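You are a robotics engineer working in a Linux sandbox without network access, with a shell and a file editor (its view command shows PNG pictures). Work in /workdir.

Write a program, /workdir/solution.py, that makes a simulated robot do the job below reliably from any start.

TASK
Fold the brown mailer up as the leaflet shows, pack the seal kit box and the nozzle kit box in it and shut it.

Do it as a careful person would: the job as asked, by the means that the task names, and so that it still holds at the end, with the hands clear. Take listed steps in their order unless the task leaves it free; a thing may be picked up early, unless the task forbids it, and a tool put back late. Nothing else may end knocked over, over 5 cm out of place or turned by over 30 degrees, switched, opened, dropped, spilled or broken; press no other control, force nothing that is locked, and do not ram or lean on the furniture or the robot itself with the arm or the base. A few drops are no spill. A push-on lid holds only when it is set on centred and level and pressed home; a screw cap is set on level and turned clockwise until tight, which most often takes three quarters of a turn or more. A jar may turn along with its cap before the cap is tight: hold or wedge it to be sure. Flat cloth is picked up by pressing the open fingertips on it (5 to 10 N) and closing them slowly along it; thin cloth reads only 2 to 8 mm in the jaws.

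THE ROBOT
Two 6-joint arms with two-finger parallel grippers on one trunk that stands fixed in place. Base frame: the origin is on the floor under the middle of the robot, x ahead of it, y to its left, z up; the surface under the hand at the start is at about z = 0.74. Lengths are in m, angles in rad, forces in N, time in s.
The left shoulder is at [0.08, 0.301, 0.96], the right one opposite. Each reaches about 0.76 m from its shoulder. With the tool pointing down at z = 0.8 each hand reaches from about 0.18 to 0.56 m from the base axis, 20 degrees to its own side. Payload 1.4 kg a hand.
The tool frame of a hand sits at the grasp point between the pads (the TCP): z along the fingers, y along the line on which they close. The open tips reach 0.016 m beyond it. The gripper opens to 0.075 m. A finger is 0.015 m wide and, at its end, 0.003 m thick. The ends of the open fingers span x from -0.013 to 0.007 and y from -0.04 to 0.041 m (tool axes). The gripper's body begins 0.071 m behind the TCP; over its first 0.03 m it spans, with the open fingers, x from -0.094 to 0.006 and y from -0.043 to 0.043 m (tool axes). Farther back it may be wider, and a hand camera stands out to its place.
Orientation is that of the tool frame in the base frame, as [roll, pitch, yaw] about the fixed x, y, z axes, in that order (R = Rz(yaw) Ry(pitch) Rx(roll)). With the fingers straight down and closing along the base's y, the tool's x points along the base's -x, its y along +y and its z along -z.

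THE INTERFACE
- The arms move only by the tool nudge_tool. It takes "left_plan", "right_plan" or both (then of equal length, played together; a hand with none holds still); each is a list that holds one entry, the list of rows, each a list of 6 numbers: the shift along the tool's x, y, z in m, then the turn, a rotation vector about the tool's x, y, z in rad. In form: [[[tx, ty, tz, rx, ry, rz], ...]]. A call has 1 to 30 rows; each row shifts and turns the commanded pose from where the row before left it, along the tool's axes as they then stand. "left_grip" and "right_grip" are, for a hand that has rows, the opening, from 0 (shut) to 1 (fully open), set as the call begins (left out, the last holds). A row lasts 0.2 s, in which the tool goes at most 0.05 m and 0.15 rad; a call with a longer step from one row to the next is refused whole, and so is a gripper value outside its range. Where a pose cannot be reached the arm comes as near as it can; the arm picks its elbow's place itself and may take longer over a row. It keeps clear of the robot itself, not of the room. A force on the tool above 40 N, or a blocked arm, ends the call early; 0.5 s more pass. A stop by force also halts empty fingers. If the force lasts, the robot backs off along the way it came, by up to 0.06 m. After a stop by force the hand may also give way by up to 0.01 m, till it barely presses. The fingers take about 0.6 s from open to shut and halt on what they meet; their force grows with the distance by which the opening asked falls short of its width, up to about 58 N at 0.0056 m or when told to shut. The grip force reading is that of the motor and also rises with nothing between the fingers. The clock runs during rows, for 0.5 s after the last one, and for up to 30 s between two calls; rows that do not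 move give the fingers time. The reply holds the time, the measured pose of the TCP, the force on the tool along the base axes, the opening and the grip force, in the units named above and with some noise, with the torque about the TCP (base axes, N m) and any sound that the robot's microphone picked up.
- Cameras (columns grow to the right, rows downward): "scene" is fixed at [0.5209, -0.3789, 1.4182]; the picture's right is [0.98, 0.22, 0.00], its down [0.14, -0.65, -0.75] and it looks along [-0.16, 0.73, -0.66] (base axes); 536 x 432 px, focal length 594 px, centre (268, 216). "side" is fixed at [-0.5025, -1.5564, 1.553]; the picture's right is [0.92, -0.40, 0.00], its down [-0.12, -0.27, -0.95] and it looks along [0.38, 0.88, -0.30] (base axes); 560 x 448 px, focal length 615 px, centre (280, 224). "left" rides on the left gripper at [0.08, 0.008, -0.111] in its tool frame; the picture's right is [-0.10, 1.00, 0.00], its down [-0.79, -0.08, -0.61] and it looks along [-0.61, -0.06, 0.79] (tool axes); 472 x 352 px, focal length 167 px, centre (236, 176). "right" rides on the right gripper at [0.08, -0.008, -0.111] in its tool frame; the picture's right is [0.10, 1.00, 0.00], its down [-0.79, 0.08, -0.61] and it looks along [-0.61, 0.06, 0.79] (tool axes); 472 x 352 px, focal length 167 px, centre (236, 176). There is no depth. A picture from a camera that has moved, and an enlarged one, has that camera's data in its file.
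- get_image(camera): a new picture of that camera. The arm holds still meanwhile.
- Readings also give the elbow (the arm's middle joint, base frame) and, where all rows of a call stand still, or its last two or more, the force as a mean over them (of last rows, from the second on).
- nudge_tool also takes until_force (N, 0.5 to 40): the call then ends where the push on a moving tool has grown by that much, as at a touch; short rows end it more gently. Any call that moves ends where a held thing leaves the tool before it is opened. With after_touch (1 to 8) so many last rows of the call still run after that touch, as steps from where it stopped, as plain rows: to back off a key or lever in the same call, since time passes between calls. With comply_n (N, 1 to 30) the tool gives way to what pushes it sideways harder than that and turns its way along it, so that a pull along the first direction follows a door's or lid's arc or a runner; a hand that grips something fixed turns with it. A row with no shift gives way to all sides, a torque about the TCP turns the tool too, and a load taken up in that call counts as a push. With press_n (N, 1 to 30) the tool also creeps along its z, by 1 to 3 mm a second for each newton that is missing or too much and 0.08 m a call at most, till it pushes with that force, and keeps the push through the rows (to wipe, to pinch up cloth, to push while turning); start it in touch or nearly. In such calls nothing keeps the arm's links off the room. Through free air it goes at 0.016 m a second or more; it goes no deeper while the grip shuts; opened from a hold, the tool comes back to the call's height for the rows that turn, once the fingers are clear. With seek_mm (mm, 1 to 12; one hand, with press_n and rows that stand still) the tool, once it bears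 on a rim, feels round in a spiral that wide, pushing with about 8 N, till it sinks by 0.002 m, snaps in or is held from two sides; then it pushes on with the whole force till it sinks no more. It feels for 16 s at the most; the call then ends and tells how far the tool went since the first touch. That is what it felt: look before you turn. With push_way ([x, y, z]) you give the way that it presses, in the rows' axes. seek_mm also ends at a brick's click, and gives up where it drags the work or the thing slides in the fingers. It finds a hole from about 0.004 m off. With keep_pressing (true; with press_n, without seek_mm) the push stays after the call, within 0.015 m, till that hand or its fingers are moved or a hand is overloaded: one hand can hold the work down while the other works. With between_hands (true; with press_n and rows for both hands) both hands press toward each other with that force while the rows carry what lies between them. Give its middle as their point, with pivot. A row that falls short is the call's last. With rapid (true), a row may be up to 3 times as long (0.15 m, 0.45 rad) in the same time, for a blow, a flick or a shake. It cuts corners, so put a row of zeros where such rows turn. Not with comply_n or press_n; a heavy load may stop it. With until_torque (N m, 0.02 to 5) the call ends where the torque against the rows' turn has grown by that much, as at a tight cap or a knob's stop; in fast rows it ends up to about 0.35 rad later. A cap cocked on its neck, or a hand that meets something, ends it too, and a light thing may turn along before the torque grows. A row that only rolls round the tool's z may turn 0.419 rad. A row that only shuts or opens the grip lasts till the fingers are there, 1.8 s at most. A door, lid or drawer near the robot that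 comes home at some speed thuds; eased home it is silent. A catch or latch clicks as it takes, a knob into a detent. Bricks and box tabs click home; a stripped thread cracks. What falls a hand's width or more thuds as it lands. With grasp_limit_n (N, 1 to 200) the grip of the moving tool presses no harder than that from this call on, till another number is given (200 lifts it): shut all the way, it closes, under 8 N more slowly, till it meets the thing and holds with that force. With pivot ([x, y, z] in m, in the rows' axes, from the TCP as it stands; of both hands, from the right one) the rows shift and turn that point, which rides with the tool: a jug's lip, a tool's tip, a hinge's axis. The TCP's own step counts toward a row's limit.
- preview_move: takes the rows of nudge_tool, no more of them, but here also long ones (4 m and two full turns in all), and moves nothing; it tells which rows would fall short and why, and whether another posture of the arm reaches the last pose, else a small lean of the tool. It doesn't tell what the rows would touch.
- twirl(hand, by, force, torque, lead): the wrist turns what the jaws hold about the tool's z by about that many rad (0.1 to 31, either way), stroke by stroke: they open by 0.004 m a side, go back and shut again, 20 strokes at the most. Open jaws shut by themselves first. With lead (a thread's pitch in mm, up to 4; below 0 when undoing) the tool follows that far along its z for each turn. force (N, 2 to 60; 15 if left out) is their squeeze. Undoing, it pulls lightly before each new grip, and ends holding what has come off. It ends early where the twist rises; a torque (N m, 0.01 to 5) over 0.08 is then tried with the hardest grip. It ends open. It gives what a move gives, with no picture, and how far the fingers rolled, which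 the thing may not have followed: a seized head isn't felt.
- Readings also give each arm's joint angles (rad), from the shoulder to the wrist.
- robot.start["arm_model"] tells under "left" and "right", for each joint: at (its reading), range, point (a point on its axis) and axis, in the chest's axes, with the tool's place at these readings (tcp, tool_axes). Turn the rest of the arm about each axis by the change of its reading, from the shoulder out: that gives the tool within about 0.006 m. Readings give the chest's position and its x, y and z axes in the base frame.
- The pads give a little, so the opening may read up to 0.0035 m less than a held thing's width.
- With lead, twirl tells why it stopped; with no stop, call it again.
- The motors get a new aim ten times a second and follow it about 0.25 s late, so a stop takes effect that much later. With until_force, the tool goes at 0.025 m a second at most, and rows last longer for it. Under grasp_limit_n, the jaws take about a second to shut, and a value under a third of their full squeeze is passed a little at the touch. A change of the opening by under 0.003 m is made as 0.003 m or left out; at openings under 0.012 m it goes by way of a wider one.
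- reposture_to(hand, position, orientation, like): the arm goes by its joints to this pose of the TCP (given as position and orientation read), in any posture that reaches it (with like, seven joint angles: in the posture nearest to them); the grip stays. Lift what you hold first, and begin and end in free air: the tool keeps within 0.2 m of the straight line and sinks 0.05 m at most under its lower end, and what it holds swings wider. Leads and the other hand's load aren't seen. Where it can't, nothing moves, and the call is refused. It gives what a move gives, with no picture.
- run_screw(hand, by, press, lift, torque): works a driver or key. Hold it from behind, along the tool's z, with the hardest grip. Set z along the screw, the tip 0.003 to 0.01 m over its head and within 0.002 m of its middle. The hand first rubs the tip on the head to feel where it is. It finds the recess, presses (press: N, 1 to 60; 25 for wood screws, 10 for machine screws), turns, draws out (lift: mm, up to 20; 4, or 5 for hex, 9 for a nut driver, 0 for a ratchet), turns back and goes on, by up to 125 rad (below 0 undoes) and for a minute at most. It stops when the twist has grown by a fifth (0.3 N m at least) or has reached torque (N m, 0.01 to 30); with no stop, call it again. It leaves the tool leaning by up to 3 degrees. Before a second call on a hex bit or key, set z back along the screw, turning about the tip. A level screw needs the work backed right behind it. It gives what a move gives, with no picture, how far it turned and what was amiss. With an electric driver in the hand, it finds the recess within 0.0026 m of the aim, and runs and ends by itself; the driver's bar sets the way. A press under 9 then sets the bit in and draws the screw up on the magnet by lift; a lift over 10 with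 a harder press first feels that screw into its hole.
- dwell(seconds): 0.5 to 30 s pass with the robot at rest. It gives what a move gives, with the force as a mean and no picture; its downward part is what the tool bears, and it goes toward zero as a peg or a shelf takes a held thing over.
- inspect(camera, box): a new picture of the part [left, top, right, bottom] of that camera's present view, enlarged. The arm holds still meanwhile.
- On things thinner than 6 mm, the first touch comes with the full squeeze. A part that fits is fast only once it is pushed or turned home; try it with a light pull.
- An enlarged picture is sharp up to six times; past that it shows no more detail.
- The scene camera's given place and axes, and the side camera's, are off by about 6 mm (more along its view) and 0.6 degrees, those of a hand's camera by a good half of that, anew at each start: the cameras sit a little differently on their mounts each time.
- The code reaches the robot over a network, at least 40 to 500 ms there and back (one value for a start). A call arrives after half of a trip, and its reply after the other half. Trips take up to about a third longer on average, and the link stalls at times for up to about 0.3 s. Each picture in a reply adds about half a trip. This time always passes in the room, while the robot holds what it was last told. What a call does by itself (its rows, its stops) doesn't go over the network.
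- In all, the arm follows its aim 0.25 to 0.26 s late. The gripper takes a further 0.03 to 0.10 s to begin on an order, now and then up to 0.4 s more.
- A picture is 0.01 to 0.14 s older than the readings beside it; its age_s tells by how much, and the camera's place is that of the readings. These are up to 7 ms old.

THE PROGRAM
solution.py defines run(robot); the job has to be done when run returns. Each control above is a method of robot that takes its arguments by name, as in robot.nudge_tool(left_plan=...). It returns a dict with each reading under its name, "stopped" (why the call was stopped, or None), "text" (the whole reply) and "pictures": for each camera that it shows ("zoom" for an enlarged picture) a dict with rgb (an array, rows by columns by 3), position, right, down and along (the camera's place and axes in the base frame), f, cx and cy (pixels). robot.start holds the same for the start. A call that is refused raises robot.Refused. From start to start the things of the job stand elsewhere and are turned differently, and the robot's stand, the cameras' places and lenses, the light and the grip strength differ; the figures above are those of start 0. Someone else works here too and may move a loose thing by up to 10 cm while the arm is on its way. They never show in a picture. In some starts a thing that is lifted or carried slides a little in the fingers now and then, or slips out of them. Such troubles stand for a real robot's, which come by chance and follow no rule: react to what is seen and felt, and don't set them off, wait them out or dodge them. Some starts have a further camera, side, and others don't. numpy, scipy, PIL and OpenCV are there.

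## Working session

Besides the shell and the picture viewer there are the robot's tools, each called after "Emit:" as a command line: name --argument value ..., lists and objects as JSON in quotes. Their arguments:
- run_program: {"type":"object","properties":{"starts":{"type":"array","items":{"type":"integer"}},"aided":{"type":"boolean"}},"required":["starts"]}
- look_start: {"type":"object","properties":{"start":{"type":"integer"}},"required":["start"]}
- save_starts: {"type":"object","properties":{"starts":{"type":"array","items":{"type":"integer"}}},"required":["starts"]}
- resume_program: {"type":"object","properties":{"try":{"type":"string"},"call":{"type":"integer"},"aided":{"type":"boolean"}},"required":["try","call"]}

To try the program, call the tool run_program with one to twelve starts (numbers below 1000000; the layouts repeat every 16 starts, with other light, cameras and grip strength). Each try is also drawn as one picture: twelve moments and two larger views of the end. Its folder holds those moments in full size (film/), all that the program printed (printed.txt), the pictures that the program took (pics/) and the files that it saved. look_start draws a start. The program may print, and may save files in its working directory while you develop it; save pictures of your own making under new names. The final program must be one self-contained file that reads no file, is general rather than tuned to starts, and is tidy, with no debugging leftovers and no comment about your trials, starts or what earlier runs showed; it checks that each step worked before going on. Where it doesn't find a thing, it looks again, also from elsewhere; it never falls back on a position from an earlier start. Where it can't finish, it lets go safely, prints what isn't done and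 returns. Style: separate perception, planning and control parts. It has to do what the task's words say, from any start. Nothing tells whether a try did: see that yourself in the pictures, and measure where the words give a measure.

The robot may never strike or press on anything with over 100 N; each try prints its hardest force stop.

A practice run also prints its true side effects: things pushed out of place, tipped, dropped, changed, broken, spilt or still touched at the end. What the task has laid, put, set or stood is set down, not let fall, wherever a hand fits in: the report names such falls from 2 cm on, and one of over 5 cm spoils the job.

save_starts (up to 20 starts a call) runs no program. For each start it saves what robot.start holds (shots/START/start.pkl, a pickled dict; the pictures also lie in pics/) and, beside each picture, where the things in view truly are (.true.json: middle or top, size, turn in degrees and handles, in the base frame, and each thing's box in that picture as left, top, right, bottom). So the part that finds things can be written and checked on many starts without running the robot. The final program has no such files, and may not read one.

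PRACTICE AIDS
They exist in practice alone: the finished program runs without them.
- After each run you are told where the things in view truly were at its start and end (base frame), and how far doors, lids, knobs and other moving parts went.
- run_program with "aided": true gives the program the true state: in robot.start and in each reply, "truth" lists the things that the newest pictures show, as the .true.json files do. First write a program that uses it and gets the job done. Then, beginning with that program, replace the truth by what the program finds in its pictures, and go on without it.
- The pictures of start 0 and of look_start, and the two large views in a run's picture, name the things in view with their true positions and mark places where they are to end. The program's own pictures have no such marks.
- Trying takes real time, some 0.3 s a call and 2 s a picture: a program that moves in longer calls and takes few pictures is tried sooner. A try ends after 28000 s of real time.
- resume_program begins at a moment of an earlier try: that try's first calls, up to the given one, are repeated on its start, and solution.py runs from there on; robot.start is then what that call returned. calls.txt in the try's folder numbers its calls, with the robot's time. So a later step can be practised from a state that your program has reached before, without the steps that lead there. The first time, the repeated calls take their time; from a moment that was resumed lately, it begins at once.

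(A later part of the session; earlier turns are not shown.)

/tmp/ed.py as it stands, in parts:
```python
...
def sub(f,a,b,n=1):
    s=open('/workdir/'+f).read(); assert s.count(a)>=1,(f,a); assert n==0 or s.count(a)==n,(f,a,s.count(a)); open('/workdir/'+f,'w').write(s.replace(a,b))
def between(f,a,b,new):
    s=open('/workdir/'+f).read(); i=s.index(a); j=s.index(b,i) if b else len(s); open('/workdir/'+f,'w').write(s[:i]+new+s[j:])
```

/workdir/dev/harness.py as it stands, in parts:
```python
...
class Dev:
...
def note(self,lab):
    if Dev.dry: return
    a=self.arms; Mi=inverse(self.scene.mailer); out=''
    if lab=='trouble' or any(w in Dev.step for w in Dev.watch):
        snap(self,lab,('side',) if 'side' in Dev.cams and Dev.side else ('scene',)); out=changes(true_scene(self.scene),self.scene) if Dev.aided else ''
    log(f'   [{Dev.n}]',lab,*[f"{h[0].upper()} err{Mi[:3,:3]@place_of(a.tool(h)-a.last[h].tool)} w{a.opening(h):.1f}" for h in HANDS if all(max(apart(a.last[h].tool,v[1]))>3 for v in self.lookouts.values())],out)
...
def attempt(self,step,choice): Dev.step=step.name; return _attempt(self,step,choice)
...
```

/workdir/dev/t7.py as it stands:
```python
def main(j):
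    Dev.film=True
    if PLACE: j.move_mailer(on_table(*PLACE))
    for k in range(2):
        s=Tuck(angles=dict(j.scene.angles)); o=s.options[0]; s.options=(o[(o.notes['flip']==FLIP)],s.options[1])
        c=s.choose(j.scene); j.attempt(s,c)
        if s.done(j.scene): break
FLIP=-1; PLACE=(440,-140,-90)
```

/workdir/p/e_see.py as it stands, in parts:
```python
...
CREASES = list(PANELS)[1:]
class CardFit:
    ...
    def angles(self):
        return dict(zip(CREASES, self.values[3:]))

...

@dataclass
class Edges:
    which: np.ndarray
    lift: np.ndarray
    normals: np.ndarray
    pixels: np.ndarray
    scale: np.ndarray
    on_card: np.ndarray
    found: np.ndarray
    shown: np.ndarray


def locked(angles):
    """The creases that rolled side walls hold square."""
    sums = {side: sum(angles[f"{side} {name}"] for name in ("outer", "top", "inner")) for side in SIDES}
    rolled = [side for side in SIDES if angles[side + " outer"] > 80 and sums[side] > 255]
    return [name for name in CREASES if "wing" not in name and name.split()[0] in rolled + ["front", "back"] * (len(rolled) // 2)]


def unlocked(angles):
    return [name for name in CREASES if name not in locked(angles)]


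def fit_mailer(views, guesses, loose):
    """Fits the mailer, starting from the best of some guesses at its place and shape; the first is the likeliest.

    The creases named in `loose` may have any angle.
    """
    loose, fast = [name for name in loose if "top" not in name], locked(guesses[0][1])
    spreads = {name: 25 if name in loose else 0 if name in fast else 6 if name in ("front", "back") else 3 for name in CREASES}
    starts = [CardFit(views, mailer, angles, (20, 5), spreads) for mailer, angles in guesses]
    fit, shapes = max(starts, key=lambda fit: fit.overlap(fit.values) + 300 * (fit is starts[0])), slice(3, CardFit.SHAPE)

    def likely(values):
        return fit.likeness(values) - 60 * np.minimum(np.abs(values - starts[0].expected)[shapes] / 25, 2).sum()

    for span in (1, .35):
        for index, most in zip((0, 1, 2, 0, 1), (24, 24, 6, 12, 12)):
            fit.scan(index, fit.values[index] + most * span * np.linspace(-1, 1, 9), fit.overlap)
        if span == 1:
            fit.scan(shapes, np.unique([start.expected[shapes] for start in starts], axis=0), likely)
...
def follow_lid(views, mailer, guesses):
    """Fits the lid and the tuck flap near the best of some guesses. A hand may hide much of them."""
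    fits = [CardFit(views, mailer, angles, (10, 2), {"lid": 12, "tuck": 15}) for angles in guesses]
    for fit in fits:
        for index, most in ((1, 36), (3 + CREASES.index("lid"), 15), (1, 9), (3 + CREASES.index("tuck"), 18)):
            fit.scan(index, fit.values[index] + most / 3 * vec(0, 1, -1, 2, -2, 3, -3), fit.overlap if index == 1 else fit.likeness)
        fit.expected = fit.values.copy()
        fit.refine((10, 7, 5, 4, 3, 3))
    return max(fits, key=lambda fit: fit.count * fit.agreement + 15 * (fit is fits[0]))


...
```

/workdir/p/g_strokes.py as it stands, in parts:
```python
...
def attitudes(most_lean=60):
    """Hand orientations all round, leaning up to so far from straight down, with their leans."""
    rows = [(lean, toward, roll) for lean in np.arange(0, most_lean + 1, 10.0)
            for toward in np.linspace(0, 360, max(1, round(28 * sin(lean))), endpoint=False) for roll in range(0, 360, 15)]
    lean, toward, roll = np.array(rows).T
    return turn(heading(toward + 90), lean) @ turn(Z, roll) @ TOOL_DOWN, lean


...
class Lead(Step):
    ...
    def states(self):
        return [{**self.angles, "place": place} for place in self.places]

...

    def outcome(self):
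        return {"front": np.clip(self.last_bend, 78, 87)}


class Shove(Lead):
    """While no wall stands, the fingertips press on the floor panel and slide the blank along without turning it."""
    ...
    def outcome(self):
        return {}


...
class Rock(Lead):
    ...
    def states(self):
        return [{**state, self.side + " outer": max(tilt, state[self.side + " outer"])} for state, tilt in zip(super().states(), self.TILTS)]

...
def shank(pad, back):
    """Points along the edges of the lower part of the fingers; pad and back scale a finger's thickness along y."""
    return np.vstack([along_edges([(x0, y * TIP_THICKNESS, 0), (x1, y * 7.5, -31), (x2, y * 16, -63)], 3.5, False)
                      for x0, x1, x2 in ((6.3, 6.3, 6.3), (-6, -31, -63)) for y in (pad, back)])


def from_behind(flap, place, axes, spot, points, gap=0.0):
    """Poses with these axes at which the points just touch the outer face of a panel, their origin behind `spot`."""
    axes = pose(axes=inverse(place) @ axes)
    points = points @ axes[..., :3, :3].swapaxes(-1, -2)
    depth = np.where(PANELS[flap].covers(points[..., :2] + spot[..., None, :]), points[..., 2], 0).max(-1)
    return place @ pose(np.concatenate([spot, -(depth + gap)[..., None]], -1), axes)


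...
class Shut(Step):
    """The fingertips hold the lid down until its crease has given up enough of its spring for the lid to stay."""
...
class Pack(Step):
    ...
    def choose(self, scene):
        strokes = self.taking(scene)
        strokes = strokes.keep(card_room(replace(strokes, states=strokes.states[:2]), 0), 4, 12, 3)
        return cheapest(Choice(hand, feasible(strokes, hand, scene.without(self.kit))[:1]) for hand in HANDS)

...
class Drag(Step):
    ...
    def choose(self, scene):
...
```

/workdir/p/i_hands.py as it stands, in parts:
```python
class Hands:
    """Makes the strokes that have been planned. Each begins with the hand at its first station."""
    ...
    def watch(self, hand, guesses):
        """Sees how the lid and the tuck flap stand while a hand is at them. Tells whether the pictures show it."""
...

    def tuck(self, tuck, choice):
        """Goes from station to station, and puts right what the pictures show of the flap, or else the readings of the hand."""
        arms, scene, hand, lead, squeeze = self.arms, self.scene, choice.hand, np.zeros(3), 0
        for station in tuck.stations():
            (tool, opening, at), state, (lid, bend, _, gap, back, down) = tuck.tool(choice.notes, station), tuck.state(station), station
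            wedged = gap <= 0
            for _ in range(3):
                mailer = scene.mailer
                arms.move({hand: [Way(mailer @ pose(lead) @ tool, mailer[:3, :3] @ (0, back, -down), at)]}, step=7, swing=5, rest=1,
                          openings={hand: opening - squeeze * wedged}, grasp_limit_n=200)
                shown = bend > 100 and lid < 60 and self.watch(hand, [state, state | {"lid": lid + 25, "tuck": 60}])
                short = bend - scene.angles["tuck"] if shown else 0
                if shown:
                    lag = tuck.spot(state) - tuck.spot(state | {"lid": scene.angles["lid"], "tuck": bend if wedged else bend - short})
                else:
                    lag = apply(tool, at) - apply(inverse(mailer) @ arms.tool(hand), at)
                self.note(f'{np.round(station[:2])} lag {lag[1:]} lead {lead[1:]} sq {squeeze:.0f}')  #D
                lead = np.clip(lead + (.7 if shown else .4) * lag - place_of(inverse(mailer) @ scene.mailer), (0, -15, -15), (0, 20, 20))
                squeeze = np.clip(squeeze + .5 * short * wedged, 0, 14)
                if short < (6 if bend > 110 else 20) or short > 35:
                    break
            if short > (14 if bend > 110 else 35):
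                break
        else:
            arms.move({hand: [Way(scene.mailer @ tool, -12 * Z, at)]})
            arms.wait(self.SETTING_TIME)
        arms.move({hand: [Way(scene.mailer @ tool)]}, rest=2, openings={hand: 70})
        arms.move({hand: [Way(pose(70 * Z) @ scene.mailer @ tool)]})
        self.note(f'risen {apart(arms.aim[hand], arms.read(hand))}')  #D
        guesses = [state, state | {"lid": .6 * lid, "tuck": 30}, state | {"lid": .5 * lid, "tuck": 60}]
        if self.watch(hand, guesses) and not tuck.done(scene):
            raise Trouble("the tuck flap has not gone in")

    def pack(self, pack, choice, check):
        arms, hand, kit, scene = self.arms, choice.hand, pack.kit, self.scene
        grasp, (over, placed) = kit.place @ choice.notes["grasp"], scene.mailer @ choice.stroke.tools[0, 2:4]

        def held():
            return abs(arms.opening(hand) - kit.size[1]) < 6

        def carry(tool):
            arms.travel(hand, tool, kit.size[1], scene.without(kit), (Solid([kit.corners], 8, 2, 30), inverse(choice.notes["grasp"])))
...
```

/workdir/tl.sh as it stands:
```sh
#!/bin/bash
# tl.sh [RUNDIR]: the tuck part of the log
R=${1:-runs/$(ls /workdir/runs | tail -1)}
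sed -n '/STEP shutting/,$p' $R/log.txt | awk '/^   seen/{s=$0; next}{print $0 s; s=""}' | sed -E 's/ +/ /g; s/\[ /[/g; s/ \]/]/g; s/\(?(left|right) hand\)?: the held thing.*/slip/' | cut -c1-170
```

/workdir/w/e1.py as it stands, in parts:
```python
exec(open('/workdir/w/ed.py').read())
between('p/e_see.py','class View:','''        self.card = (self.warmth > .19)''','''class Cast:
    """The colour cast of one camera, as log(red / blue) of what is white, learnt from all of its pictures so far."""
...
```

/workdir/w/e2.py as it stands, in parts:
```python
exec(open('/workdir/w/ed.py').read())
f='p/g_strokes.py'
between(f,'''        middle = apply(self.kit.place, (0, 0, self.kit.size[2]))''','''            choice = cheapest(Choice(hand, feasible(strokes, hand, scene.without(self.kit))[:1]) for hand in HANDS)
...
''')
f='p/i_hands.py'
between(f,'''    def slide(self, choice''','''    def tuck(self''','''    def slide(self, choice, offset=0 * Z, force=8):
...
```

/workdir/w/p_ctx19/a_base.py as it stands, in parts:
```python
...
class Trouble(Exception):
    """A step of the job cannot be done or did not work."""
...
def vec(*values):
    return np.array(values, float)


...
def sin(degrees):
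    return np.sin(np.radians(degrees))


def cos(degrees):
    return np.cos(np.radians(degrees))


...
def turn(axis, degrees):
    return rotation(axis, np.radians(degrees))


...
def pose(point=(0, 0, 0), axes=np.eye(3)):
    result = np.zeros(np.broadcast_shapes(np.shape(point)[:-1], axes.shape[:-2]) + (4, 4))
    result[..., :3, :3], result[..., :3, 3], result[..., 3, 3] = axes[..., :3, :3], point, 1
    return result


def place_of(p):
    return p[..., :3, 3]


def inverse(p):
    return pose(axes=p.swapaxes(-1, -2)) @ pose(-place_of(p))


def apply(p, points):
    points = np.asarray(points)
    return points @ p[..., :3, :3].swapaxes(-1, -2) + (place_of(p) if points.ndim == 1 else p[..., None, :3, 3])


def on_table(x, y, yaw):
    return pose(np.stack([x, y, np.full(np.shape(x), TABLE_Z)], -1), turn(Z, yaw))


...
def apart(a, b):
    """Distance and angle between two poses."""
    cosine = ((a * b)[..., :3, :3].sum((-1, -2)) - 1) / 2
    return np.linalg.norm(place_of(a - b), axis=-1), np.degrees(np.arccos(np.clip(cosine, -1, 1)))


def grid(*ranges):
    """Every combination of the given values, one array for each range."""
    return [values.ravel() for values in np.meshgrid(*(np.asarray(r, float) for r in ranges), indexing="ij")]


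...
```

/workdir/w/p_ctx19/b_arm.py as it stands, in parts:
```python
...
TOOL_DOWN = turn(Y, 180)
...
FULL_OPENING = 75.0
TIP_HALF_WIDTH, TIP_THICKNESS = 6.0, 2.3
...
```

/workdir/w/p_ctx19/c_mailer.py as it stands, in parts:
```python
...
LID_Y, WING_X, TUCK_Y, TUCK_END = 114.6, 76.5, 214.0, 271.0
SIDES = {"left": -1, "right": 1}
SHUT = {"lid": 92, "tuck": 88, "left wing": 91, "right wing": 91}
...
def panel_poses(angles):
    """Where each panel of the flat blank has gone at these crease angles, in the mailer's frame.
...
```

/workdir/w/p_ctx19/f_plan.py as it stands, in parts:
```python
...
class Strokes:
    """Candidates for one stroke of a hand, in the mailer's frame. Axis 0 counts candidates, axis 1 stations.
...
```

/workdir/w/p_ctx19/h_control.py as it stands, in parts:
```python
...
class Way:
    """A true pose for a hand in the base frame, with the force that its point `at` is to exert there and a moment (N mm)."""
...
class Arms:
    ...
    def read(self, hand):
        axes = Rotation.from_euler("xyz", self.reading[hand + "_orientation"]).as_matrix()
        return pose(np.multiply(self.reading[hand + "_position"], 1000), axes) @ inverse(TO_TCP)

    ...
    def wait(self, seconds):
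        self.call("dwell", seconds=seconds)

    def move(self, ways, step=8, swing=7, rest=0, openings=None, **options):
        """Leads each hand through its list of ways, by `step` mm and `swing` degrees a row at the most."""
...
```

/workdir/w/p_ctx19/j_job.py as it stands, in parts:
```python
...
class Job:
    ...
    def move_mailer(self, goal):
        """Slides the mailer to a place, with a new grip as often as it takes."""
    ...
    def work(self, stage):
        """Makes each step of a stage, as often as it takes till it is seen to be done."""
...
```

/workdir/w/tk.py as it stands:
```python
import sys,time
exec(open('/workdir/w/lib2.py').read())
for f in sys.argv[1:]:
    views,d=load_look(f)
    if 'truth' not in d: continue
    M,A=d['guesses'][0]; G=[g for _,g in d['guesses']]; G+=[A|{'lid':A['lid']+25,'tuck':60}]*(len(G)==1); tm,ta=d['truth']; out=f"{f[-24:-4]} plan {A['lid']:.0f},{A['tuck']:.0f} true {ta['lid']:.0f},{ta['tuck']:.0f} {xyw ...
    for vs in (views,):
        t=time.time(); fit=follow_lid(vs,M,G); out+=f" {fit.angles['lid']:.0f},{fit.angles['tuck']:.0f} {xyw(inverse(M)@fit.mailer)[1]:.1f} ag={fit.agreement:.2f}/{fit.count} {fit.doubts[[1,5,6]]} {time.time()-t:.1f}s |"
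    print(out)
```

```bash
cd /workdir && python3 - <<'E'
exec(open('/workdir/w/ed.py').read())
sub('p/e_see.py','''((1, 36), (3 + CREASES.index("lid"), 15), (1, 9), (3 + CREASES.index("tuck"), 18)):''','''((0, 30), (1, 30), (0, 9), (1, 9), (3 + CREASES.index("lid"), 15), (3 + CREASES.index("tuck"), 18)):''')
sub('p/e_see.py','fit.overlap if index == 1 else','fit.overlap if index < 2 else')
between('p/g_strokes.py','''@dataclass
class Tuck(Step):''','''    def outcome(self):
        return SHUT

    def done(self, scene):
        return scene.angles["lid"] > 70''','''@dataclass
class Curl:
    """One station of the stroke that shuts the lid."""
    lid: float
    tuck: float
    lean: float             # of the hand, its body toward the front
    gap: float              # between the second finger and the lid; once that finger presses alone, the opening
    back: float = 0         # the force toward the back wall
    down: float = 0
    hook: float = None      # how far the first finger's pad is from the flap's edge, if it pushes there


@dataclass
class Tuck(Step):
    """One hand shuts the lid. The back of one finger buckles the tuck flap forward and its tip presses it under.

    The other finger closes in on the lid, and the wedge between them is led down till the flap is inside the front wall.
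    The first finger then lets go, and the second presses the lid home.
    """
    name = "shutting the lid"
    REACH = 39              # from the flap's crease to the fingertip
    PINNED, SLOPE = 0, 15
    RELEASE = 68            # the lid's angle beyond which the second finger presses on it alone

    @property
    def leaning(self):
        """Whether the lid has been down before. Its flap is then pushed from the front, against the other hand."""
        return self.angles["lid"] > 22

    def curling(self):
        """The stations that bring the flap far enough round for the fingers to take the wedge."""
        lid, tuck = self.angles["lid"], self.angles["tuck"]
        if not self.leaning:
            return [Curl(max(angle, lid), bend, *rest) for angle, bend, *rest in (
                (6, 18, 50, 75, 0, 1.3), (8, 36, 50, 75, 0, 1.6), (13, 55, 50, 75, 0, 1.6), (17, 72, 46, 75, 0, 2.4),
                (18, 88, 28, 40, .5, 3), (19, 103, 10, 20, 1, 3.6), (20, 115, -4, 10, 1, 4)) if bend >= min(tuck, 110)]
        hooked = [(lid, tuck, 5, 75, 0, 0, 7), (lid, tuck + 1, 5, 75, 1, .4, 0), (min(lid, 50), max(tuck, 60), 15, 75, 3, .7, 0),
                  (min(lid, 44), 90, 20, 75, 2.8, .5, 0), (min(lid, 40), 112, 20, 75, 3, .4, 0), (min(lid, 36), 134, 15, 75, 3.3, .3, 0),
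                  (min(lid, 46), 78, 15, 75, 0, 0, 8), (min(lid, 46), 45, 10, 75)]
        pressed = [(min(lid, 46), 82, 10, 30, 1, .5), (min(lid, 42), 100, 10, 20, 2.2, .8), (min(lid, 38), 115, 10, 10, 3, 1.2)]
        return [Curl(*station) for station in hooked * (tuck < 70) + pressed]

    def stations(self):
        curl = self.curling()
        lids = curl[-1].lid + 3, max(curl[-1].lid + 6, 35), 47, 55, 63
        lower = [Curl(lid, tuck, lid - 27, -1, -.5, 3.3) for lid, tuck in zip(lids, (119, 124, 124, 124, 122))]
        press = [Curl(lid, tuck, lean, gap, -1 * (lid < 80), down) for lid, tuck, lean, gap, down in (
            (68, 118, 36, 0, 3), (70, 101, 22, 46, 3.5), (72, 100, 10, 50, 4), (75, 98, 2, 54, 5), (79, 96, 0, 62, 6), (85, 92, 0, 70, 6.5), (92, 88, 0, 70, 7))]
        return [replace(curl[0], lid=self.angles["lid"], tuck=self.angles["tuck"], back=0, down=0)] + curl + lower + press

    def state(self, station):
        wings = {side + " wing": max(self.angles[side + " wing"], 90 if station.lid > 20 else 0) for side in SIDES}
        return {**self.angles, **wings, "lid": station.lid, "tuck": station.tuck}

    def spot(self, angles):
        """The point of the tuck flap that is under the fingertip."""
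        return apply(panel_poses(angles)["tuck"], (0, TUCK_Y + self.REACH, 0))

    def tool(self, notes, station, lift=0.0):
        """The hand's pose, its opening, and the point of it that bears on the card."""
        poses, flip, lean, finger = panel_poses(self.state(station)), np.asarray(notes["flip"]), station.lean, -1
        if station.hook is not None:
            spot, opening = apply(poses["tuck"], (0, TUCK_END, 0)) + (0, 9 * sin(lean) - station.hook, -9 * cos(lean)), FULL_OPENING
        elif station.lid > self.RELEASE and station.tuck > 85:
            spot, opening, finger = apply(poses["lid"], (0, TUCK_Y - self.REACH, 0)), station.gap, 1
        else:
            slope, beyond = max(lean + 9.5 - station.lid - station.tuck, 0), TUCK_END - TUCK_Y - self.REACH
            spot = apply(poses["tuck"], (0, TUCK_END - beyond * cos(slope), -beyond * sin(slope))) + TIP_THICKNESS * sin(max(lean, 0)) * Z
            across = apply(inverse(poses["lid"]), spot)[2] / max(cos(station.lid - lean), .1)
            opening = min(across + station.gap, FULL_OPENING if self.leaning else 56)
        at = np.stack([TIP_HALF_WIDTH * np.sign(notes["pitch"]), finger * flip * opening / 2, 0 * flip], -1)
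        axes = turn(X, lean) @ turn(Z, 90 - 90 * flip) @ TOOL_DOWN @ turn(Y, -notes["pitch"])
        return pose(spot + np.multiply.outer(notes["x"], X) + lift * Z) @ axes @ pose(-at), opening, at

    def strokes(self):
        notes = dict(zip(("x", "flip", "pitch"), grid((-20, 0, 20), (1, -1), range(-30, 31, 10))))
        stations = self.stations()
        stations = [(stations[0], 22 if self.leaning else 14)] + [(station, 0) for station in stations] + [(stations[-1], 70)]
        tools, openings, _ = zip(*(self.tool(notes, *station) for station in stations))
        return Strokes(np.stack(tools, 1), openings, [self.state(station) for station, _ in stations],
                       (notes["pitch"] / 20) ** 2 + (notes["x"] / 30) ** 2, held=("tuck", "lid", "front"), notes=notes)

    def holds(self, states):
        """The other hand's fingertips stand behind the mailer."""
        if not self.leaning:
            return None
        (axes, lean), wall = attitudes(70), panel_poses(self.angles)["back"]
        tools = from_behind("back", wall, axes, np.tile(vec(0, 98), (len(axes), 1)), shank(1, -1), 1.5)
        strokes = Strokes(np.repeat(tools[:, None], 2, 1), 0, states[1:3], (lean / 60) ** 2, held=("back",), notes={"at": np.zeros((len(axes), 3))})
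        return strokes[apply(inverse(wall), place_of(tools))[:, 2] > -10]

''')
between('p/i_hands.py','''    def tuck(self, tuck, choice):''','''    def pack(self''','''    def tuck(self, tuck, choice):
        """Goes from station to station, and puts right what the pictures show of the flap, or else the readings of the hand."""
        arms, scene, hand, lead, squeeze = self.arms, self.scene, choice.hand, np.zeros(3), 0
        for station in tuck.stations():
            (tool, opening, at), state, wedged = tuck.tool(choice.notes, station), tuck.state(station), station.gap <= 0
            for _ in range(3):
                mailer = scene.mailer
                arms.move({hand: [Way(mailer @ pose(lead) @ tool, mailer[:3, :3] @ (0, station.back, -station.down), at)]},
                          step=7, swing=5, rest=1, openings={hand: opening - squeeze * wedged}, grasp_limit_n=200)
                shown = station.tuck > 100 and station.lid < 60 and self.watch(hand, [state, state | {"lid": station.lid + 25, "tuck": 60}])
                short = max(station.tuck - scene.angles["tuck"], 0) * shown
                if shown:
                    lag = tuck.spot(state) - tuck.spot(state | {"lid": scene.angles["lid"], "tuck": station.tuck - short * (not wedged)})
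                else:
                    lag = apply(tool, at) - apply(inverse(mailer) @ arms.tool(hand), at)
                self.note(f'{station.lid:.0f},{station.tuck:.0f} lag {lag[1:]} lead {lead[1:]} sq {squeeze:.0f}')  #D
                lead = np.clip(lead + (.7 if shown else .4) * lag - place_of(inverse(mailer) @ scene.mailer), (0, -15, -15), (0, 20, 20))
                squeeze = min(squeeze + .5 * short * wedged, 12)
                if short < (6 if station.tuck > 110 else 20) or short > 35:
                    break
            if station.hook is not None and station.tuck > 130:
                arms.wait(self.SETTING_TIME)
            elif short > (14 if station.tuck > 112 else 35):
                break
        else:
            arms.move({hand: [Way(scene.mailer @ tool, -12 * Z, at)]})
            arms.wait(self.SETTING_TIME)
        arms.move({hand: [Way(scene.mailer @ tool)]}, rest=2, openings={hand: 70})
        arms.move({hand: [Way(pose(70 * Z) @ scene.mailer @ tool)]})
        self.note(f'risen {apart(arms.aim[hand], arms.read(hand))}')  #D
        sprung = [state | {"lid": .6 * station.lid, "tuck": 30}, state | {"lid": .5 * station.lid, "tuck": 60}]
        if self.watch(hand, [state] + sprung) and not tuck.done(scene):
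            raise Trouble("the tuck flap has not gone in")

''')
open('/workdir/dev/t7.py','w').write('''def spoil(j):
    st,w=Tuck.stations,Hands.watch
    def stations(self):
        s=st(self); return s[:5]+[Curl(30,70,20,20,0,2),Curl(50,55,10,20,0,2),Curl(67,50,0,20,0,2)]+[replace(s[-1],lid=80,tuck=86,down=3)]
    Tuck.stations=stations; Hands.watch=lambda self,hand,g: g[0]['lid']>70 and w(self,hand,g)
    s=Tuck(angles=dict(j.scene.angles)); j.attempt(s,s.choose(j.scene))
    Tuck.stations,Hands.watch=st,w
def main(j):
    Dev.film=True
    if PLACE: j.move_mailer(on_table(*PLACE))
    if SPOIL: spoil(j)
    Dev.watch=('shutting',)*SPOIL; Dev.side=SIDE; Dev.film=not SPOIL
    j.ATTEMPTS=2; j.placed=j.scene.mailer
    j.work([Tuck(),Shut()])
PLACE=(440,-140,-90); SPOIL=1; SIDE=True
''')
E
python3 w/tk.py runs/095_start86/look*.pkl | cut -c20-; ./b.py t7 runs/093_start86/22.st
```

```text
1 plan 17,103 true 25,86 0.8 | 27,85 -1.2 ag=0.99/355 [0.46 0.19 0.66] 0.5s |
2 plan 20,114 true 29,94 2.5 | 31,93 1.3 ag=0.99/379 [0.45 0.19 0.68] 0.5s |
3 plan 25,122 true 35,92 4.0 | 36,91 2.5 ag=0.98/353 [0.45 0.19 0.53] 0.5s |
4 plan 35,122 true 63,62 27.4 | 64,60 25.8 ag=0.99/340 [0.46 0.24 0.65] 0.5s |
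5 plan 45,122 true 68,56 27.4 | 69,55 25.8 ag=0.98/328 [0.45 0.24 0.55] 0.5s |
6 plan 55,122 true 74,52 27.4 | 76,51 26.1 ag=1.00/353 [0.44 0.29 0.58] 0.5s |
7 plan 63,122 true 82,51 28.5 | 83,50 27.4 ag=0.98/369 [0.44 0.35 0.52] 0.5s |
8 plan 68,118 true 83,50 28.8 | 84,49 27.9 ag=0.98/392 [0.44 0.36 0.53] 0.5s |
9 plan 70,101 true 82,39 28.8 | 83,38 27.8 ag=0.99/352 [0.44 0.35 0.72] 0.5s |
0 plan 72,100 true 82,39 28.8 | 83,37 27.9 ag=0.99/320 [0.45 0.33 0.73] 0.5s |
```

Emit:
resume_program --try "093_start86" --call 951 --aided true

```text
start 86: the program ran to its end; ended at 2167 s after 48 calls; force stops 0; side effects: none; picture: runs/098_start86/film.png
truly, at the start (base frame, m): brown mailer middle [0.46, -0.192, 0.741], turned -107.0 degrees; seal kit box middle [0.728, -0.09, 0.75], turned 170.0 degrees; brown mailer inside top [0.464, -0.193, 0.743], turned -107.0 degrees; nozzle kit box middle [0.366, -0.459, 0.75], turned 64.0 degrees; brown mailer left front ear middle [0.413, -0.066, 0.741], turned to -0.0 degrees (shut 90.0, open 0.0); port cap middle [0.212, -0.456, 0.751], turned -135.0 degrees; brown mailer front wall middle [0.381, -0.168, 0.741], turned to 0.0 degrees (shut 90.0, open 0.0); brown mailer right front ear middle [0.351, -0.272, 0.741], turned to -0.0 degrees (shut 90.0, open 0.0); brown mailer right inner wall middle [0.406, -0.373, 0.741], turned to -0.0 degrees (shut 90.0, open 0.0); brown mailer right wall top middle [0.416, -0.34, 0.741], turned to -0.0 degrees (shut 90.0, open 0.0); inlet valve middle [0.253, -0.511, 0.753], turned -135.0 degrees; brown mailer right outer wall middle [0.426, -0.307, 0.741], turned to -0.0 degrees (shut 90.0, open 0.0); brown mailer left outer wall middle [0.495, -0.077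, 0.741], turned to -0.0 degrees (shut 90.0, open 0.0); brown mailer left wall top middle [0.505, -0.044, 0.741], turned to -0.0 degrees (shut 90.0, open 0.0); brown mailer left inner wall middle [0.514, -0.011, 0.741], turned to -0.0 degrees (shut 90.0, open 0.0); port cap middle [0.168, -0.5, 0.751], turned -135.0 degrees
truly, at the end (base frame, m): brown mailer middle [0.442, -0.12, 0.741], turned -87.0 degrees; seal kit box middle [0.438, -0.126, 0.753], turned -86.0 degrees; brown mailer inside top [0.446, -0.12, 0.743], turned -87.0 degrees; nozzle kit box middle [0.437, -0.122, 0.773], turned 94.0 degrees; inlet valve middle [0.253, -0.511, 0.753], turned -135.0 degrees; inlet valve middle [0.295, -0.554, 0.753], turned -110.0 degrees; port cap middle [0.212, -0.456, 0.751], turned -135.0 degrees; port cap middle [0.168, -0.5, 0.751], turned -135.0 degrees; inlet valve middle [0.338, -0.596, 0.753], turned -85.0 degrees; port cap middle [0.124, -0.544, 0.751], turned -135.0 degrees; port cap middle [0.08, -0.588, 0.751], turned -135.0 degrees; leaflet middle [0.411, -0.804, 0.873], turned -135.0 degrees; brown mailer left wall top middle [0.438, -0.035, 0.805], turned to 85.1 degrees (shut 90.0, open 0.0); brown mailer left outer wall middle [0.438, -0.031, 0.773], turned to 89.6 degrees (shut 90.0, open 0.0); brown mailer left lid wing middle [0.435, -0.046, 0.814], turned to 97.3 degrees (shut 90.0, open 0.0); brown mailer left inner wall middle [0.438, -0.038, 0.774], turned to 94.3 degrees (shut 90.0, open 0.0)
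truly, parts that move: brown mailer left front ear turns from 90 (shut) to 0 (open) degrees: -0 at the start, -0 to 89.4 on the way, 89.4 at the end; brown mailer front wall turns from 90 (shut) to 0 (open) degrees: 0 at the start, 0 to 89.6 on the way, 89.5 at the end; brown mailer right front ear turns from 90 (shut) to 0 (open) degrees: -0 at the start, -0 to 89.4 on the way, 89.4 at the end; brown mailer right inner wall turns from 90 (shut) to 0 (open) degrees: -0 at the start, -0 to 85.7 on the way, 85.7 at the end; brown mailer right wall top turns from 90 (shut) to 0 (open) degrees: -0 at the start, -0 to 93.8 on the way, 93.7 at the end; brown mailer right outer wall turns from 90 (shut) to 0 (open) degrees: -0 at the start, -0 to 89.6 on the way, 89.6 at the end; brown mailer left outer wall turns from 90 (shut) to 0 (open) degrees: -0 at the start, -0 to 89.6 on the way, 89.6 at the end; brown mailer left wall top turns from 90 (shut) to 0 (open) degrees: -0 at the start, -0 to 85.2 on the way, 85.1 at the end
shutting the lid: the tuck flap has not gone in
```

```bash
cd /workdir; ./tl.sh | tail -n +10 | sed -E 's/ L err[^R]*R/ R/; s/ (lt|li|rt|ri|lw|rw)=[0-9]+//g' | cut -c1-190
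```

```text
 [984] 80,86 lag [7.5 2.9] lead [-1.9 -1.6] sq 0 R err[1.4 -5.6 -0.8] w69.9 
 [988] risen (5.021078152235187, 0.5550284690275467) R err[-0.1 -0.8 -5.] w69.9 
TROUBLE the tuck flap has not gone in seen 57,8 ag=0.98/338/0.9 dy=-1 true 56,8 r52 r2[-7.6 -29.9]
 [991] trouble R err[-0.1 -0.8 -5.] w69.9 dM=[-1.4 1.7 -0.2] lid=56 tuck=8
 look72 [999] t=105 ag=0.97/715 dM=[-0.7 0.5 -0.2] lid=55 tuck=9 ERR [0.5 -1.5 -0.2] lt+5 li-4 rt-4
ABORT e "solution.py", line 3013, in plan
 return step, step.choose(self.scene) if self.lies_flat else None
 ~~~~~~~~~~~^^^^^^^^^^^^
 File "solution.py", line 1323, in choose
 (strokes, holds), choices = self.options, []
 ^^^^^^^^^^^^
 val = self.func(instance)
 File "solution.py", line 1304, in options
 strokes = self.strokes()
 File "solution.py", line 1938, in strokes
 stations = self.stations()
 File "solution.py", line 1905, in stations
 curl = self.curling()
 File "solution.py", line 1902, in curling
 return [Curl(*station) for station in hooked * (tuck < 70) + pressed]
 ~~~~~~~^~~~~~~~~~~~~
TypeError: can't multiply sequence by non-int of type 'numpy.bool'

took 105.13
```

```bash
cd /workdir && wc -l p/*.py && cp -r p w/p_ctx20 && grep -n "^class \|^def " p/g_strokes.py && sed -n '/^class Curl/,/^class Shut/p' p/g_strokes.py
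```

```text
   176 p/a_base.py
   130 p/b_arm.py
    93 p/c_mailer.py
    64 p/d_calib.py
   447 p/e_see.py
   479 p/f_plan.py
   794 p/g_strokes.py
   231 p/h_control.py
   354 p/i_hands.py
   289 p/j_job.py
  3057 total
9:def attitudes(most_lean=60):
17:def pins(spots, states, most_lean=40):
28:def edge_grasps(notes, y, outward):
36:def side_panels(side):
40:def wall_pinches(states):
58:class Lead(Step):
83:class Shove(Lead):
99:class Rock(Lead):
124:def sprung_back(bend):
130:class Roll(Step):
196:class Hoist(Step):
241:def crease_moment(flap, angle, rest):
248:def shank(pad, back):
254:def from_behind(flap, place, axes, spot, points, gap=0.0):
263:class Sweep(Step):
316:class Crease(Sweep):
331:class Ear(Sweep):
341:class Wing(Sweep):
355:class Stand(Step):
379:class Wrap(Step):
457:class Seat(Step):
474:class Curl:
486:class Tuck(Step):
571:class Shut(Step):
594:class Pack(Step):
640:class Drag(Step):
705:def has_handle(scene):
709:def open_places(scene):
715:def crowding(places, states, ground, arriving=True):
731:def slide(start, goal, count):
738:def find_slide(scene, goal):
751:def in_turn(steps, angles):
760:def find_place(steps, scene, stay=True):
class Curl:
    """One station of the stroke that shuts the lid."""
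    lid: float
    tuck: float
    lean: float             # of the hand, its body toward the front
    gap: float              # between the second finger and the lid; once that finger presses alone, the opening
    back: float = 0         # the force toward the back wall
    down: float = 0
    hook: float = None      # how far the first finger's pad is from the flap's edge, if it pushes there


@dataclass
class Tuck(Step):
    """One hand shuts the lid. The back of one finger buckles the tuck flap forward and its tip presses it under.

    The other finger closes in on the lid, and the wedge between them is led down till the flap is inside the front wall.
    The first finger then lets go, and the second presses the lid home.
    """
    name = "shutting the lid"
    REACH = 39              # from the flap's crease to the fingertip
    PINNED, SLOPE = 0, 15
    RELEASE = 68            # the lid's angle beyond which the second finger presses on it alone

    @property
    def leaning(self):
        """Whether the lid has been down before. Its flap is then pushed from the front, against the other hand."""
        return self.angles["lid"] > 22

    def curling(self):
        """The stations that bring the flap far enough round for the fingers to take the wedge."""
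        lid, tuck = self.angles["lid"], self.angles["tuck"]
        if not self.leaning:
            return [Curl(max(angle, lid), bend, *rest) for angle, bend, *rest in (
                (6, 18, 50, 75, 0, 1.3), (8, 36, 50, 75, 0, 1.6), (13, 55, 50, 75, 0, 1.6), (17, 72, 46, 75, 0, 2.4),
                (18, 88, 28, 40, .5, 3), (19, 103, 10, 20, 1, 3.6), (20, 115, -4, 10, 1, 4)) if bend >= min(tuck, 110)]
        hooked = [(lid, tuck, 5, 75, 0, 0, 7), (lid, tuck + 1, 5, 75, 1, .4, 0), (min(lid, 50), max(tuck, 60), 15, 75, 3, .7, 0),
                  (min(lid, 44), 90, 20, 75, 2.8, .5, 0), (min(lid, 40), 112, 20, 75, 3, .4, 0), (min(lid, 36), 134, 15, 75, 3.3, .3, 0),
                  (min(lid, 46), 78, 15, 75, 0, 0, 8), (min(lid, 46), 45, 10, 75)]
        pressed = [(min(lid, 46), 82, 10, 30, 1, .5), (min(lid, 42), 100, 10, 20, 2.2, .8), (min(lid, 38), 115, 10, 10, 3, 1.2)]
        return [Curl(*station) for station in hooked * (tuck < 70) + pressed]

    def stations(self):
        curl = self.curling()
        lids = curl[-1].lid + 3, max(curl[-1].lid + 6, 35), 47, 55, 63
        lower = [Curl(lid, tuck, lid - 27, -1, -.5, 3.3) for lid, tuck in zip(lids, (119, 124, 124, 124, 122))]
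        press = [Curl(lid, tuck, lean, gap, -1 * (lid < 80), down) for lid, tuck, lean, gap, down in (
            (68, 118, 36, 0, 3), (70, 101, 22, 46, 3.5), (72, 100, 10, 50, 4), (75, 98, 2, 54, 5), (79, 96, 0, 62, 6), (85, 92, 0, 70, 6.5), (92, 88, 0, 70, 7))]
        return [replace(curl[0], lid=self.angles["lid"], tuck=self.angles["tuck"], back=0, down=0)] + curl + lower + press

    def state(self, station):
        wings = {side + " wing": max(self.angles[side + " wing"], 90 if station.lid > 20 else 0) for side in SIDES}
        return {**self.angles, **wings, "lid": station.lid, "tuck": station.tuck}

    def spot(self, angles):
        """The point of the tuck flap that is under the fingertip."""
        return apply(panel_poses(angles)["tuck"], (0, TUCK_Y + self.REACH, 0))

    def tool(self, notes, station, lift=0.0):
        """The hand's pose, its opening, and the point of it that bears on the card."""
        poses, flip, lean, finger = panel_poses(self.state(station)), np.asarray(notes["flip"]), station.lean, -1
        if station.hook is not None:
            spot, opening = apply(poses["tuck"], (0, TUCK_END, 0)) + (0, 9 * sin(lean) - station.hook, -9 * cos(lean)), FULL_OPENING
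        elif station.lid > self.RELEASE and station.tuck > 85:
            spot, opening, finger = apply(poses["lid"], (0, TUCK_Y - self.REACH, 0)), station.gap, 1
        else:
            slope, beyond = max(lean + 9.5 - station.lid - station.tuck, 0), TUCK_END - TUCK_Y - self.REACH
            spot = apply(poses["tuck"], (0, TUCK_END - beyond * cos(slope), -beyond * sin(slope))) + TIP_THICKNESS * sin(max(lean, 0)) * Z
            across = apply(inverse(poses["lid"]), spot)[2] / max(cos(station.lid - lean), .1)
            opening = min(across + station.gap, FULL_OPENING if self.leaning else 56)
        at = np.stack([TIP_HALF_WIDTH * np.sign(notes["pitch"]), finger * flip * opening / 2, 0 * flip], -1)
        axes = turn(X, lean) @ turn(Z, 90 - 90 * flip) @ TOOL_DOWN @ turn(Y, -notes["pitch"])
        return pose(spot + np.multiply.outer(notes["x"], X) + lift * Z) @ axes @ pose(-at), opening, at

    def strokes(self):
        notes = dict(zip(("x", "flip", "pitch"), grid((-20, 0, 20), (1, -1), range(-30, 31, 10))))
        stations = self.stations()
        stations = [(stations[0], 22 if self.leaning else 14)] + [(station, 0) for station in stations] + [(stations[-1], 70)]
        tools, openings, _ = zip(*(self.tool(notes, *station) for station in stations))
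        return Strokes(np.stack(tools, 1), openings, [self.state(station) for station, _ in stations],
                       (notes["pitch"] / 20) ** 2 + (notes["x"] / 30) ** 2, held=("tuck", "lid", "front"), notes=notes)

    def holds(self, states):
        """The other hand's fingertips stand behind the mailer."""
        if not self.leaning:
            return None
        (axes, lean), wall = attitudes(70), panel_poses(self.angles)["back"]
        tools = from_behind("back", wall, axes, np.tile(vec(0, 98), (len(axes), 1)), shank(1, -1), 1.5)
        strokes = Strokes(np.repeat(tools[:, None], 2, 1), 0, states[1:3], (lean / 60) ** 2, held=("back",), notes={"at": np.zeros((len(axes), 3))})
        return strokes[apply(inverse(wall), place_of(tools))[:, 2] > -10]

    def outcome(self):
        return SHUT

    def done(self, scene):
        return scene.angles["lid"] > 70 and scene.angles["lid"] + scene.angles["tuck"] > 164


class Shut(Step):
```

```bash
cd /workdir && cat dev/t7.py && sed -n '/def watch/,/def shut/p' p/i_hands.py | head -150
```

```text
def spoil(j):
    st,w=Tuck.stations,Hands.watch
    def stations(self):
        s=st(self); return s[:5]+[Curl(30,70,20,20,0,2),Curl(50,55,10,20,0,2),Curl(67,50,0,20,0,2)]+[replace(s[-1],lid=80,tuck=86,down=3)]
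    Tuck.stations=stations; Hands.watch=lambda self,hand,g: g[0]['lid']>70 and w(self,hand,g)
    s=Tuck(angles=dict(j.scene.angles)); j.attempt(s,s.choose(j.scene))
    Tuck.stations,Hands.watch=st,w
def main(j):
    Dev.film=True
    if PLACE: j.move_mailer(on_table(*PLACE))
    if SPOIL: spoil(j)
    Dev.watch=('shutting',)*SPOIL; Dev.side=SIDE; Dev.film=not SPOIL
    j.ATTEMPTS=2; j.placed=j.scene.mailer
    j.work([Tuck(),Shut()])
PLACE=(440,-140,-90); SPOIL=1; SIDE=True
    def watch(self, hand, guesses):
        """Sees how the lid and the tuck flap stand while a hand is at them. Tells whether the pictures show it."""
        scene = self.scene
        views = [self.eyes.view(name, apply(scene.mailer, card_points(guesses[0]))) for name in ("scene", OTHER[hand])]
        fit = follow_lid(views, scene.mailer, guesses)
        shown = fit.agreement > .88 and fit.count > 100
        self.watched(views, guesses, fit)  #D
        scene.mailer = fit.mailer if shown else scene.mailer
        scene.angles = scene.angles | {name: (fit.angles if shown else guesses[0])[name] for name in ("lid", "tuck")}
        return shown

    def tuck(self, tuck, choice):
        """Goes from station to station, and puts right what the pictures show of the flap, or else the readings of the hand."""
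        arms, scene, hand, lead, squeeze = self.arms, self.scene, choice.hand, np.zeros(3), 0
        for station in tuck.stations():
            (tool, opening, at), state, wedged = tuck.tool(choice.notes, station), tuck.state(station), station.gap <= 0
            for _ in range(3):
                mailer = scene.mailer
                arms.move({hand: [Way(mailer @ pose(lead) @ tool, mailer[:3, :3] @ (0, station.back, -station.down), at)]},
                          step=7, swing=5, rest=1, openings={hand: opening - squeeze * wedged}, grasp_limit_n=200)
                shown = station.tuck > 100 and station.lid < 60 and self.watch(hand, [state, state | {"lid": station.lid + 25, "tuck": 60}])
                short = max(station.tuck - scene.angles["tuck"], 0) * shown
                if shown:
                    lag = tuck.spot(state) - tuck.spot(state | {"lid": scene.angles["lid"], "tuck": station.tuck - short * (not wedged)})
                else:
                    lag = apply(tool, at) - apply(inverse(mailer) @ arms.tool(hand), at)
                self.note(f'{station.lid:.0f},{station.tuck:.0f} lag {lag[1:]} lead {lead[1:]} sq {squeeze:.0f}')  #D
                lead = np.clip(lead + (.7 if shown else .4) * lag - place_of(inverse(mailer) @ scene.mailer), (0, -15, -15), (0, 20, 20))
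                squeeze = min(squeeze + .5 * short * wedged, 12)
                if short < (6 if station.tuck > 110 else 20) or short > 35:
                    break
            if station.hook is not None and station.tuck > 130:
                arms.wait(self.SETTING_TIME)
            elif short > (14 if station.tuck > 112 else 35):
                break
        else:
            arms.move({hand: [Way(scene.mailer @ tool, -12 * Z, at)]})
            arms.wait(self.SETTING_TIME)
        arms.move({hand: [Way(scene.mailer @ tool)]}, rest=2, openings={hand: 70})
        arms.move({hand: [Way(pose(70 * Z) @ scene.mailer @ tool)]})
        self.note(f'risen {apart(arms.aim[hand], arms.read(hand))}')  #D
        sprung = [state | {"lid": .6 * station.lid, "tuck": 30}, state | {"lid": .5 * station.lid, "tuck": 60}]
        if self.watch(hand, [state] + sprung) and not tuck.done(scene):
            raise Trouble("the tuck flap has not gone in")

    def pack(self, pack, choice, check):
        arms, hand, kit, scene = self.arms, choice.hand, pack.kit, self.scene
        grasp, (over, placed) = kit.place @ choice.notes["grasp"], scene.mailer @ choice.stroke.tools[0, 2:4]

        def held():
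            return abs(arms.opening(hand) - kit.size[1]) < 6

        def carry(tool):
            arms.travel(hand, tool, kit.size[1], scene.without(kit), (Solid([kit.corners], 8, 2, 30), inverse(choice.notes["grasp"])))
            if not held():
                raise Trouble(f"the {kit.name} has slipped out of the hand")

        def set_down(tool, opening):
            arms.move({hand: [Way(pose(20 * Z) @ tool), Way(tool, -2 * Z)]}, step=6, rest=2)
            self.note('placed')  #D
            if (arms.tool(hand) - tool)[2, 3] > 17:
                raise Trouble(f"the {kit.name} has met something on its way down")
            arms.move({hand: [Way(tool)]}, rest=3, openings={hand: opening})
            kit.place = tool @ inverse(choice.notes["grasp"])

        arms.move({hand: [Way(pose(25 * Z) @ grasp), Way(grasp)]}, rest=1)
        arms.grip(hand, 0, 20, rest=6)
        self.note('grasped')  #D
        if not held():
            raise Trouble(f"the {kit.name} is not in the hand")
        try:
            arms.move({hand: [Way(pose(30 * Z) @ grasp)]}, rest=3)
            carry(over)
            self.note('over')  #D
            check(hand)
            set_down(placed, choice.stroke.openings[0, 4])
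        except Trouble:
            if held():
                carry(pose(30 * Z) @ grasp)
                set_down(grasp, FULL_OPENING)
            raise
        arms.move({hand: [Way(pose(20 * Z) @ placed), Way(over)]})

    def make(self, step, choice, check):
        """Makes a step. `check` is given the first hand to arrive, just before it touches anything."""
        hand, other, self.arms.clicks = choice.hand, OTHER[choice.hand], 0
        strokes = {Roll: self.roll, Hoist: self.hoist, Sweep: self.sweep, Shove: self.shove, Lead: self.lead, Stand: self.stand, Wrap: self.wrap,
                   Seat: self.press, Shut: self.press, Drag: self.drag, Pack: partial(self.pack, check=check), Tuck: self.tuck}
        if choice.hold:
            self.clear_for(other, choice.hold)
            self.approach_hold(other, choice.hold)
            check(other)
            self.hold(other, choice.hold)
            self.approach(hand, choice.stroke)
        else:
            self.clear_for(hand, choice.stroke)
            self.approach(hand, choice.stroke)
            check(hand, getattr(step, "kit", None))
        next(stroke for kind, stroke in strokes.items() if isinstance(step, kind))(step, choice)
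        if choice.hold:
            self.release(other, choice.hold)
        self.scene.angles.update(step.outcome())
```

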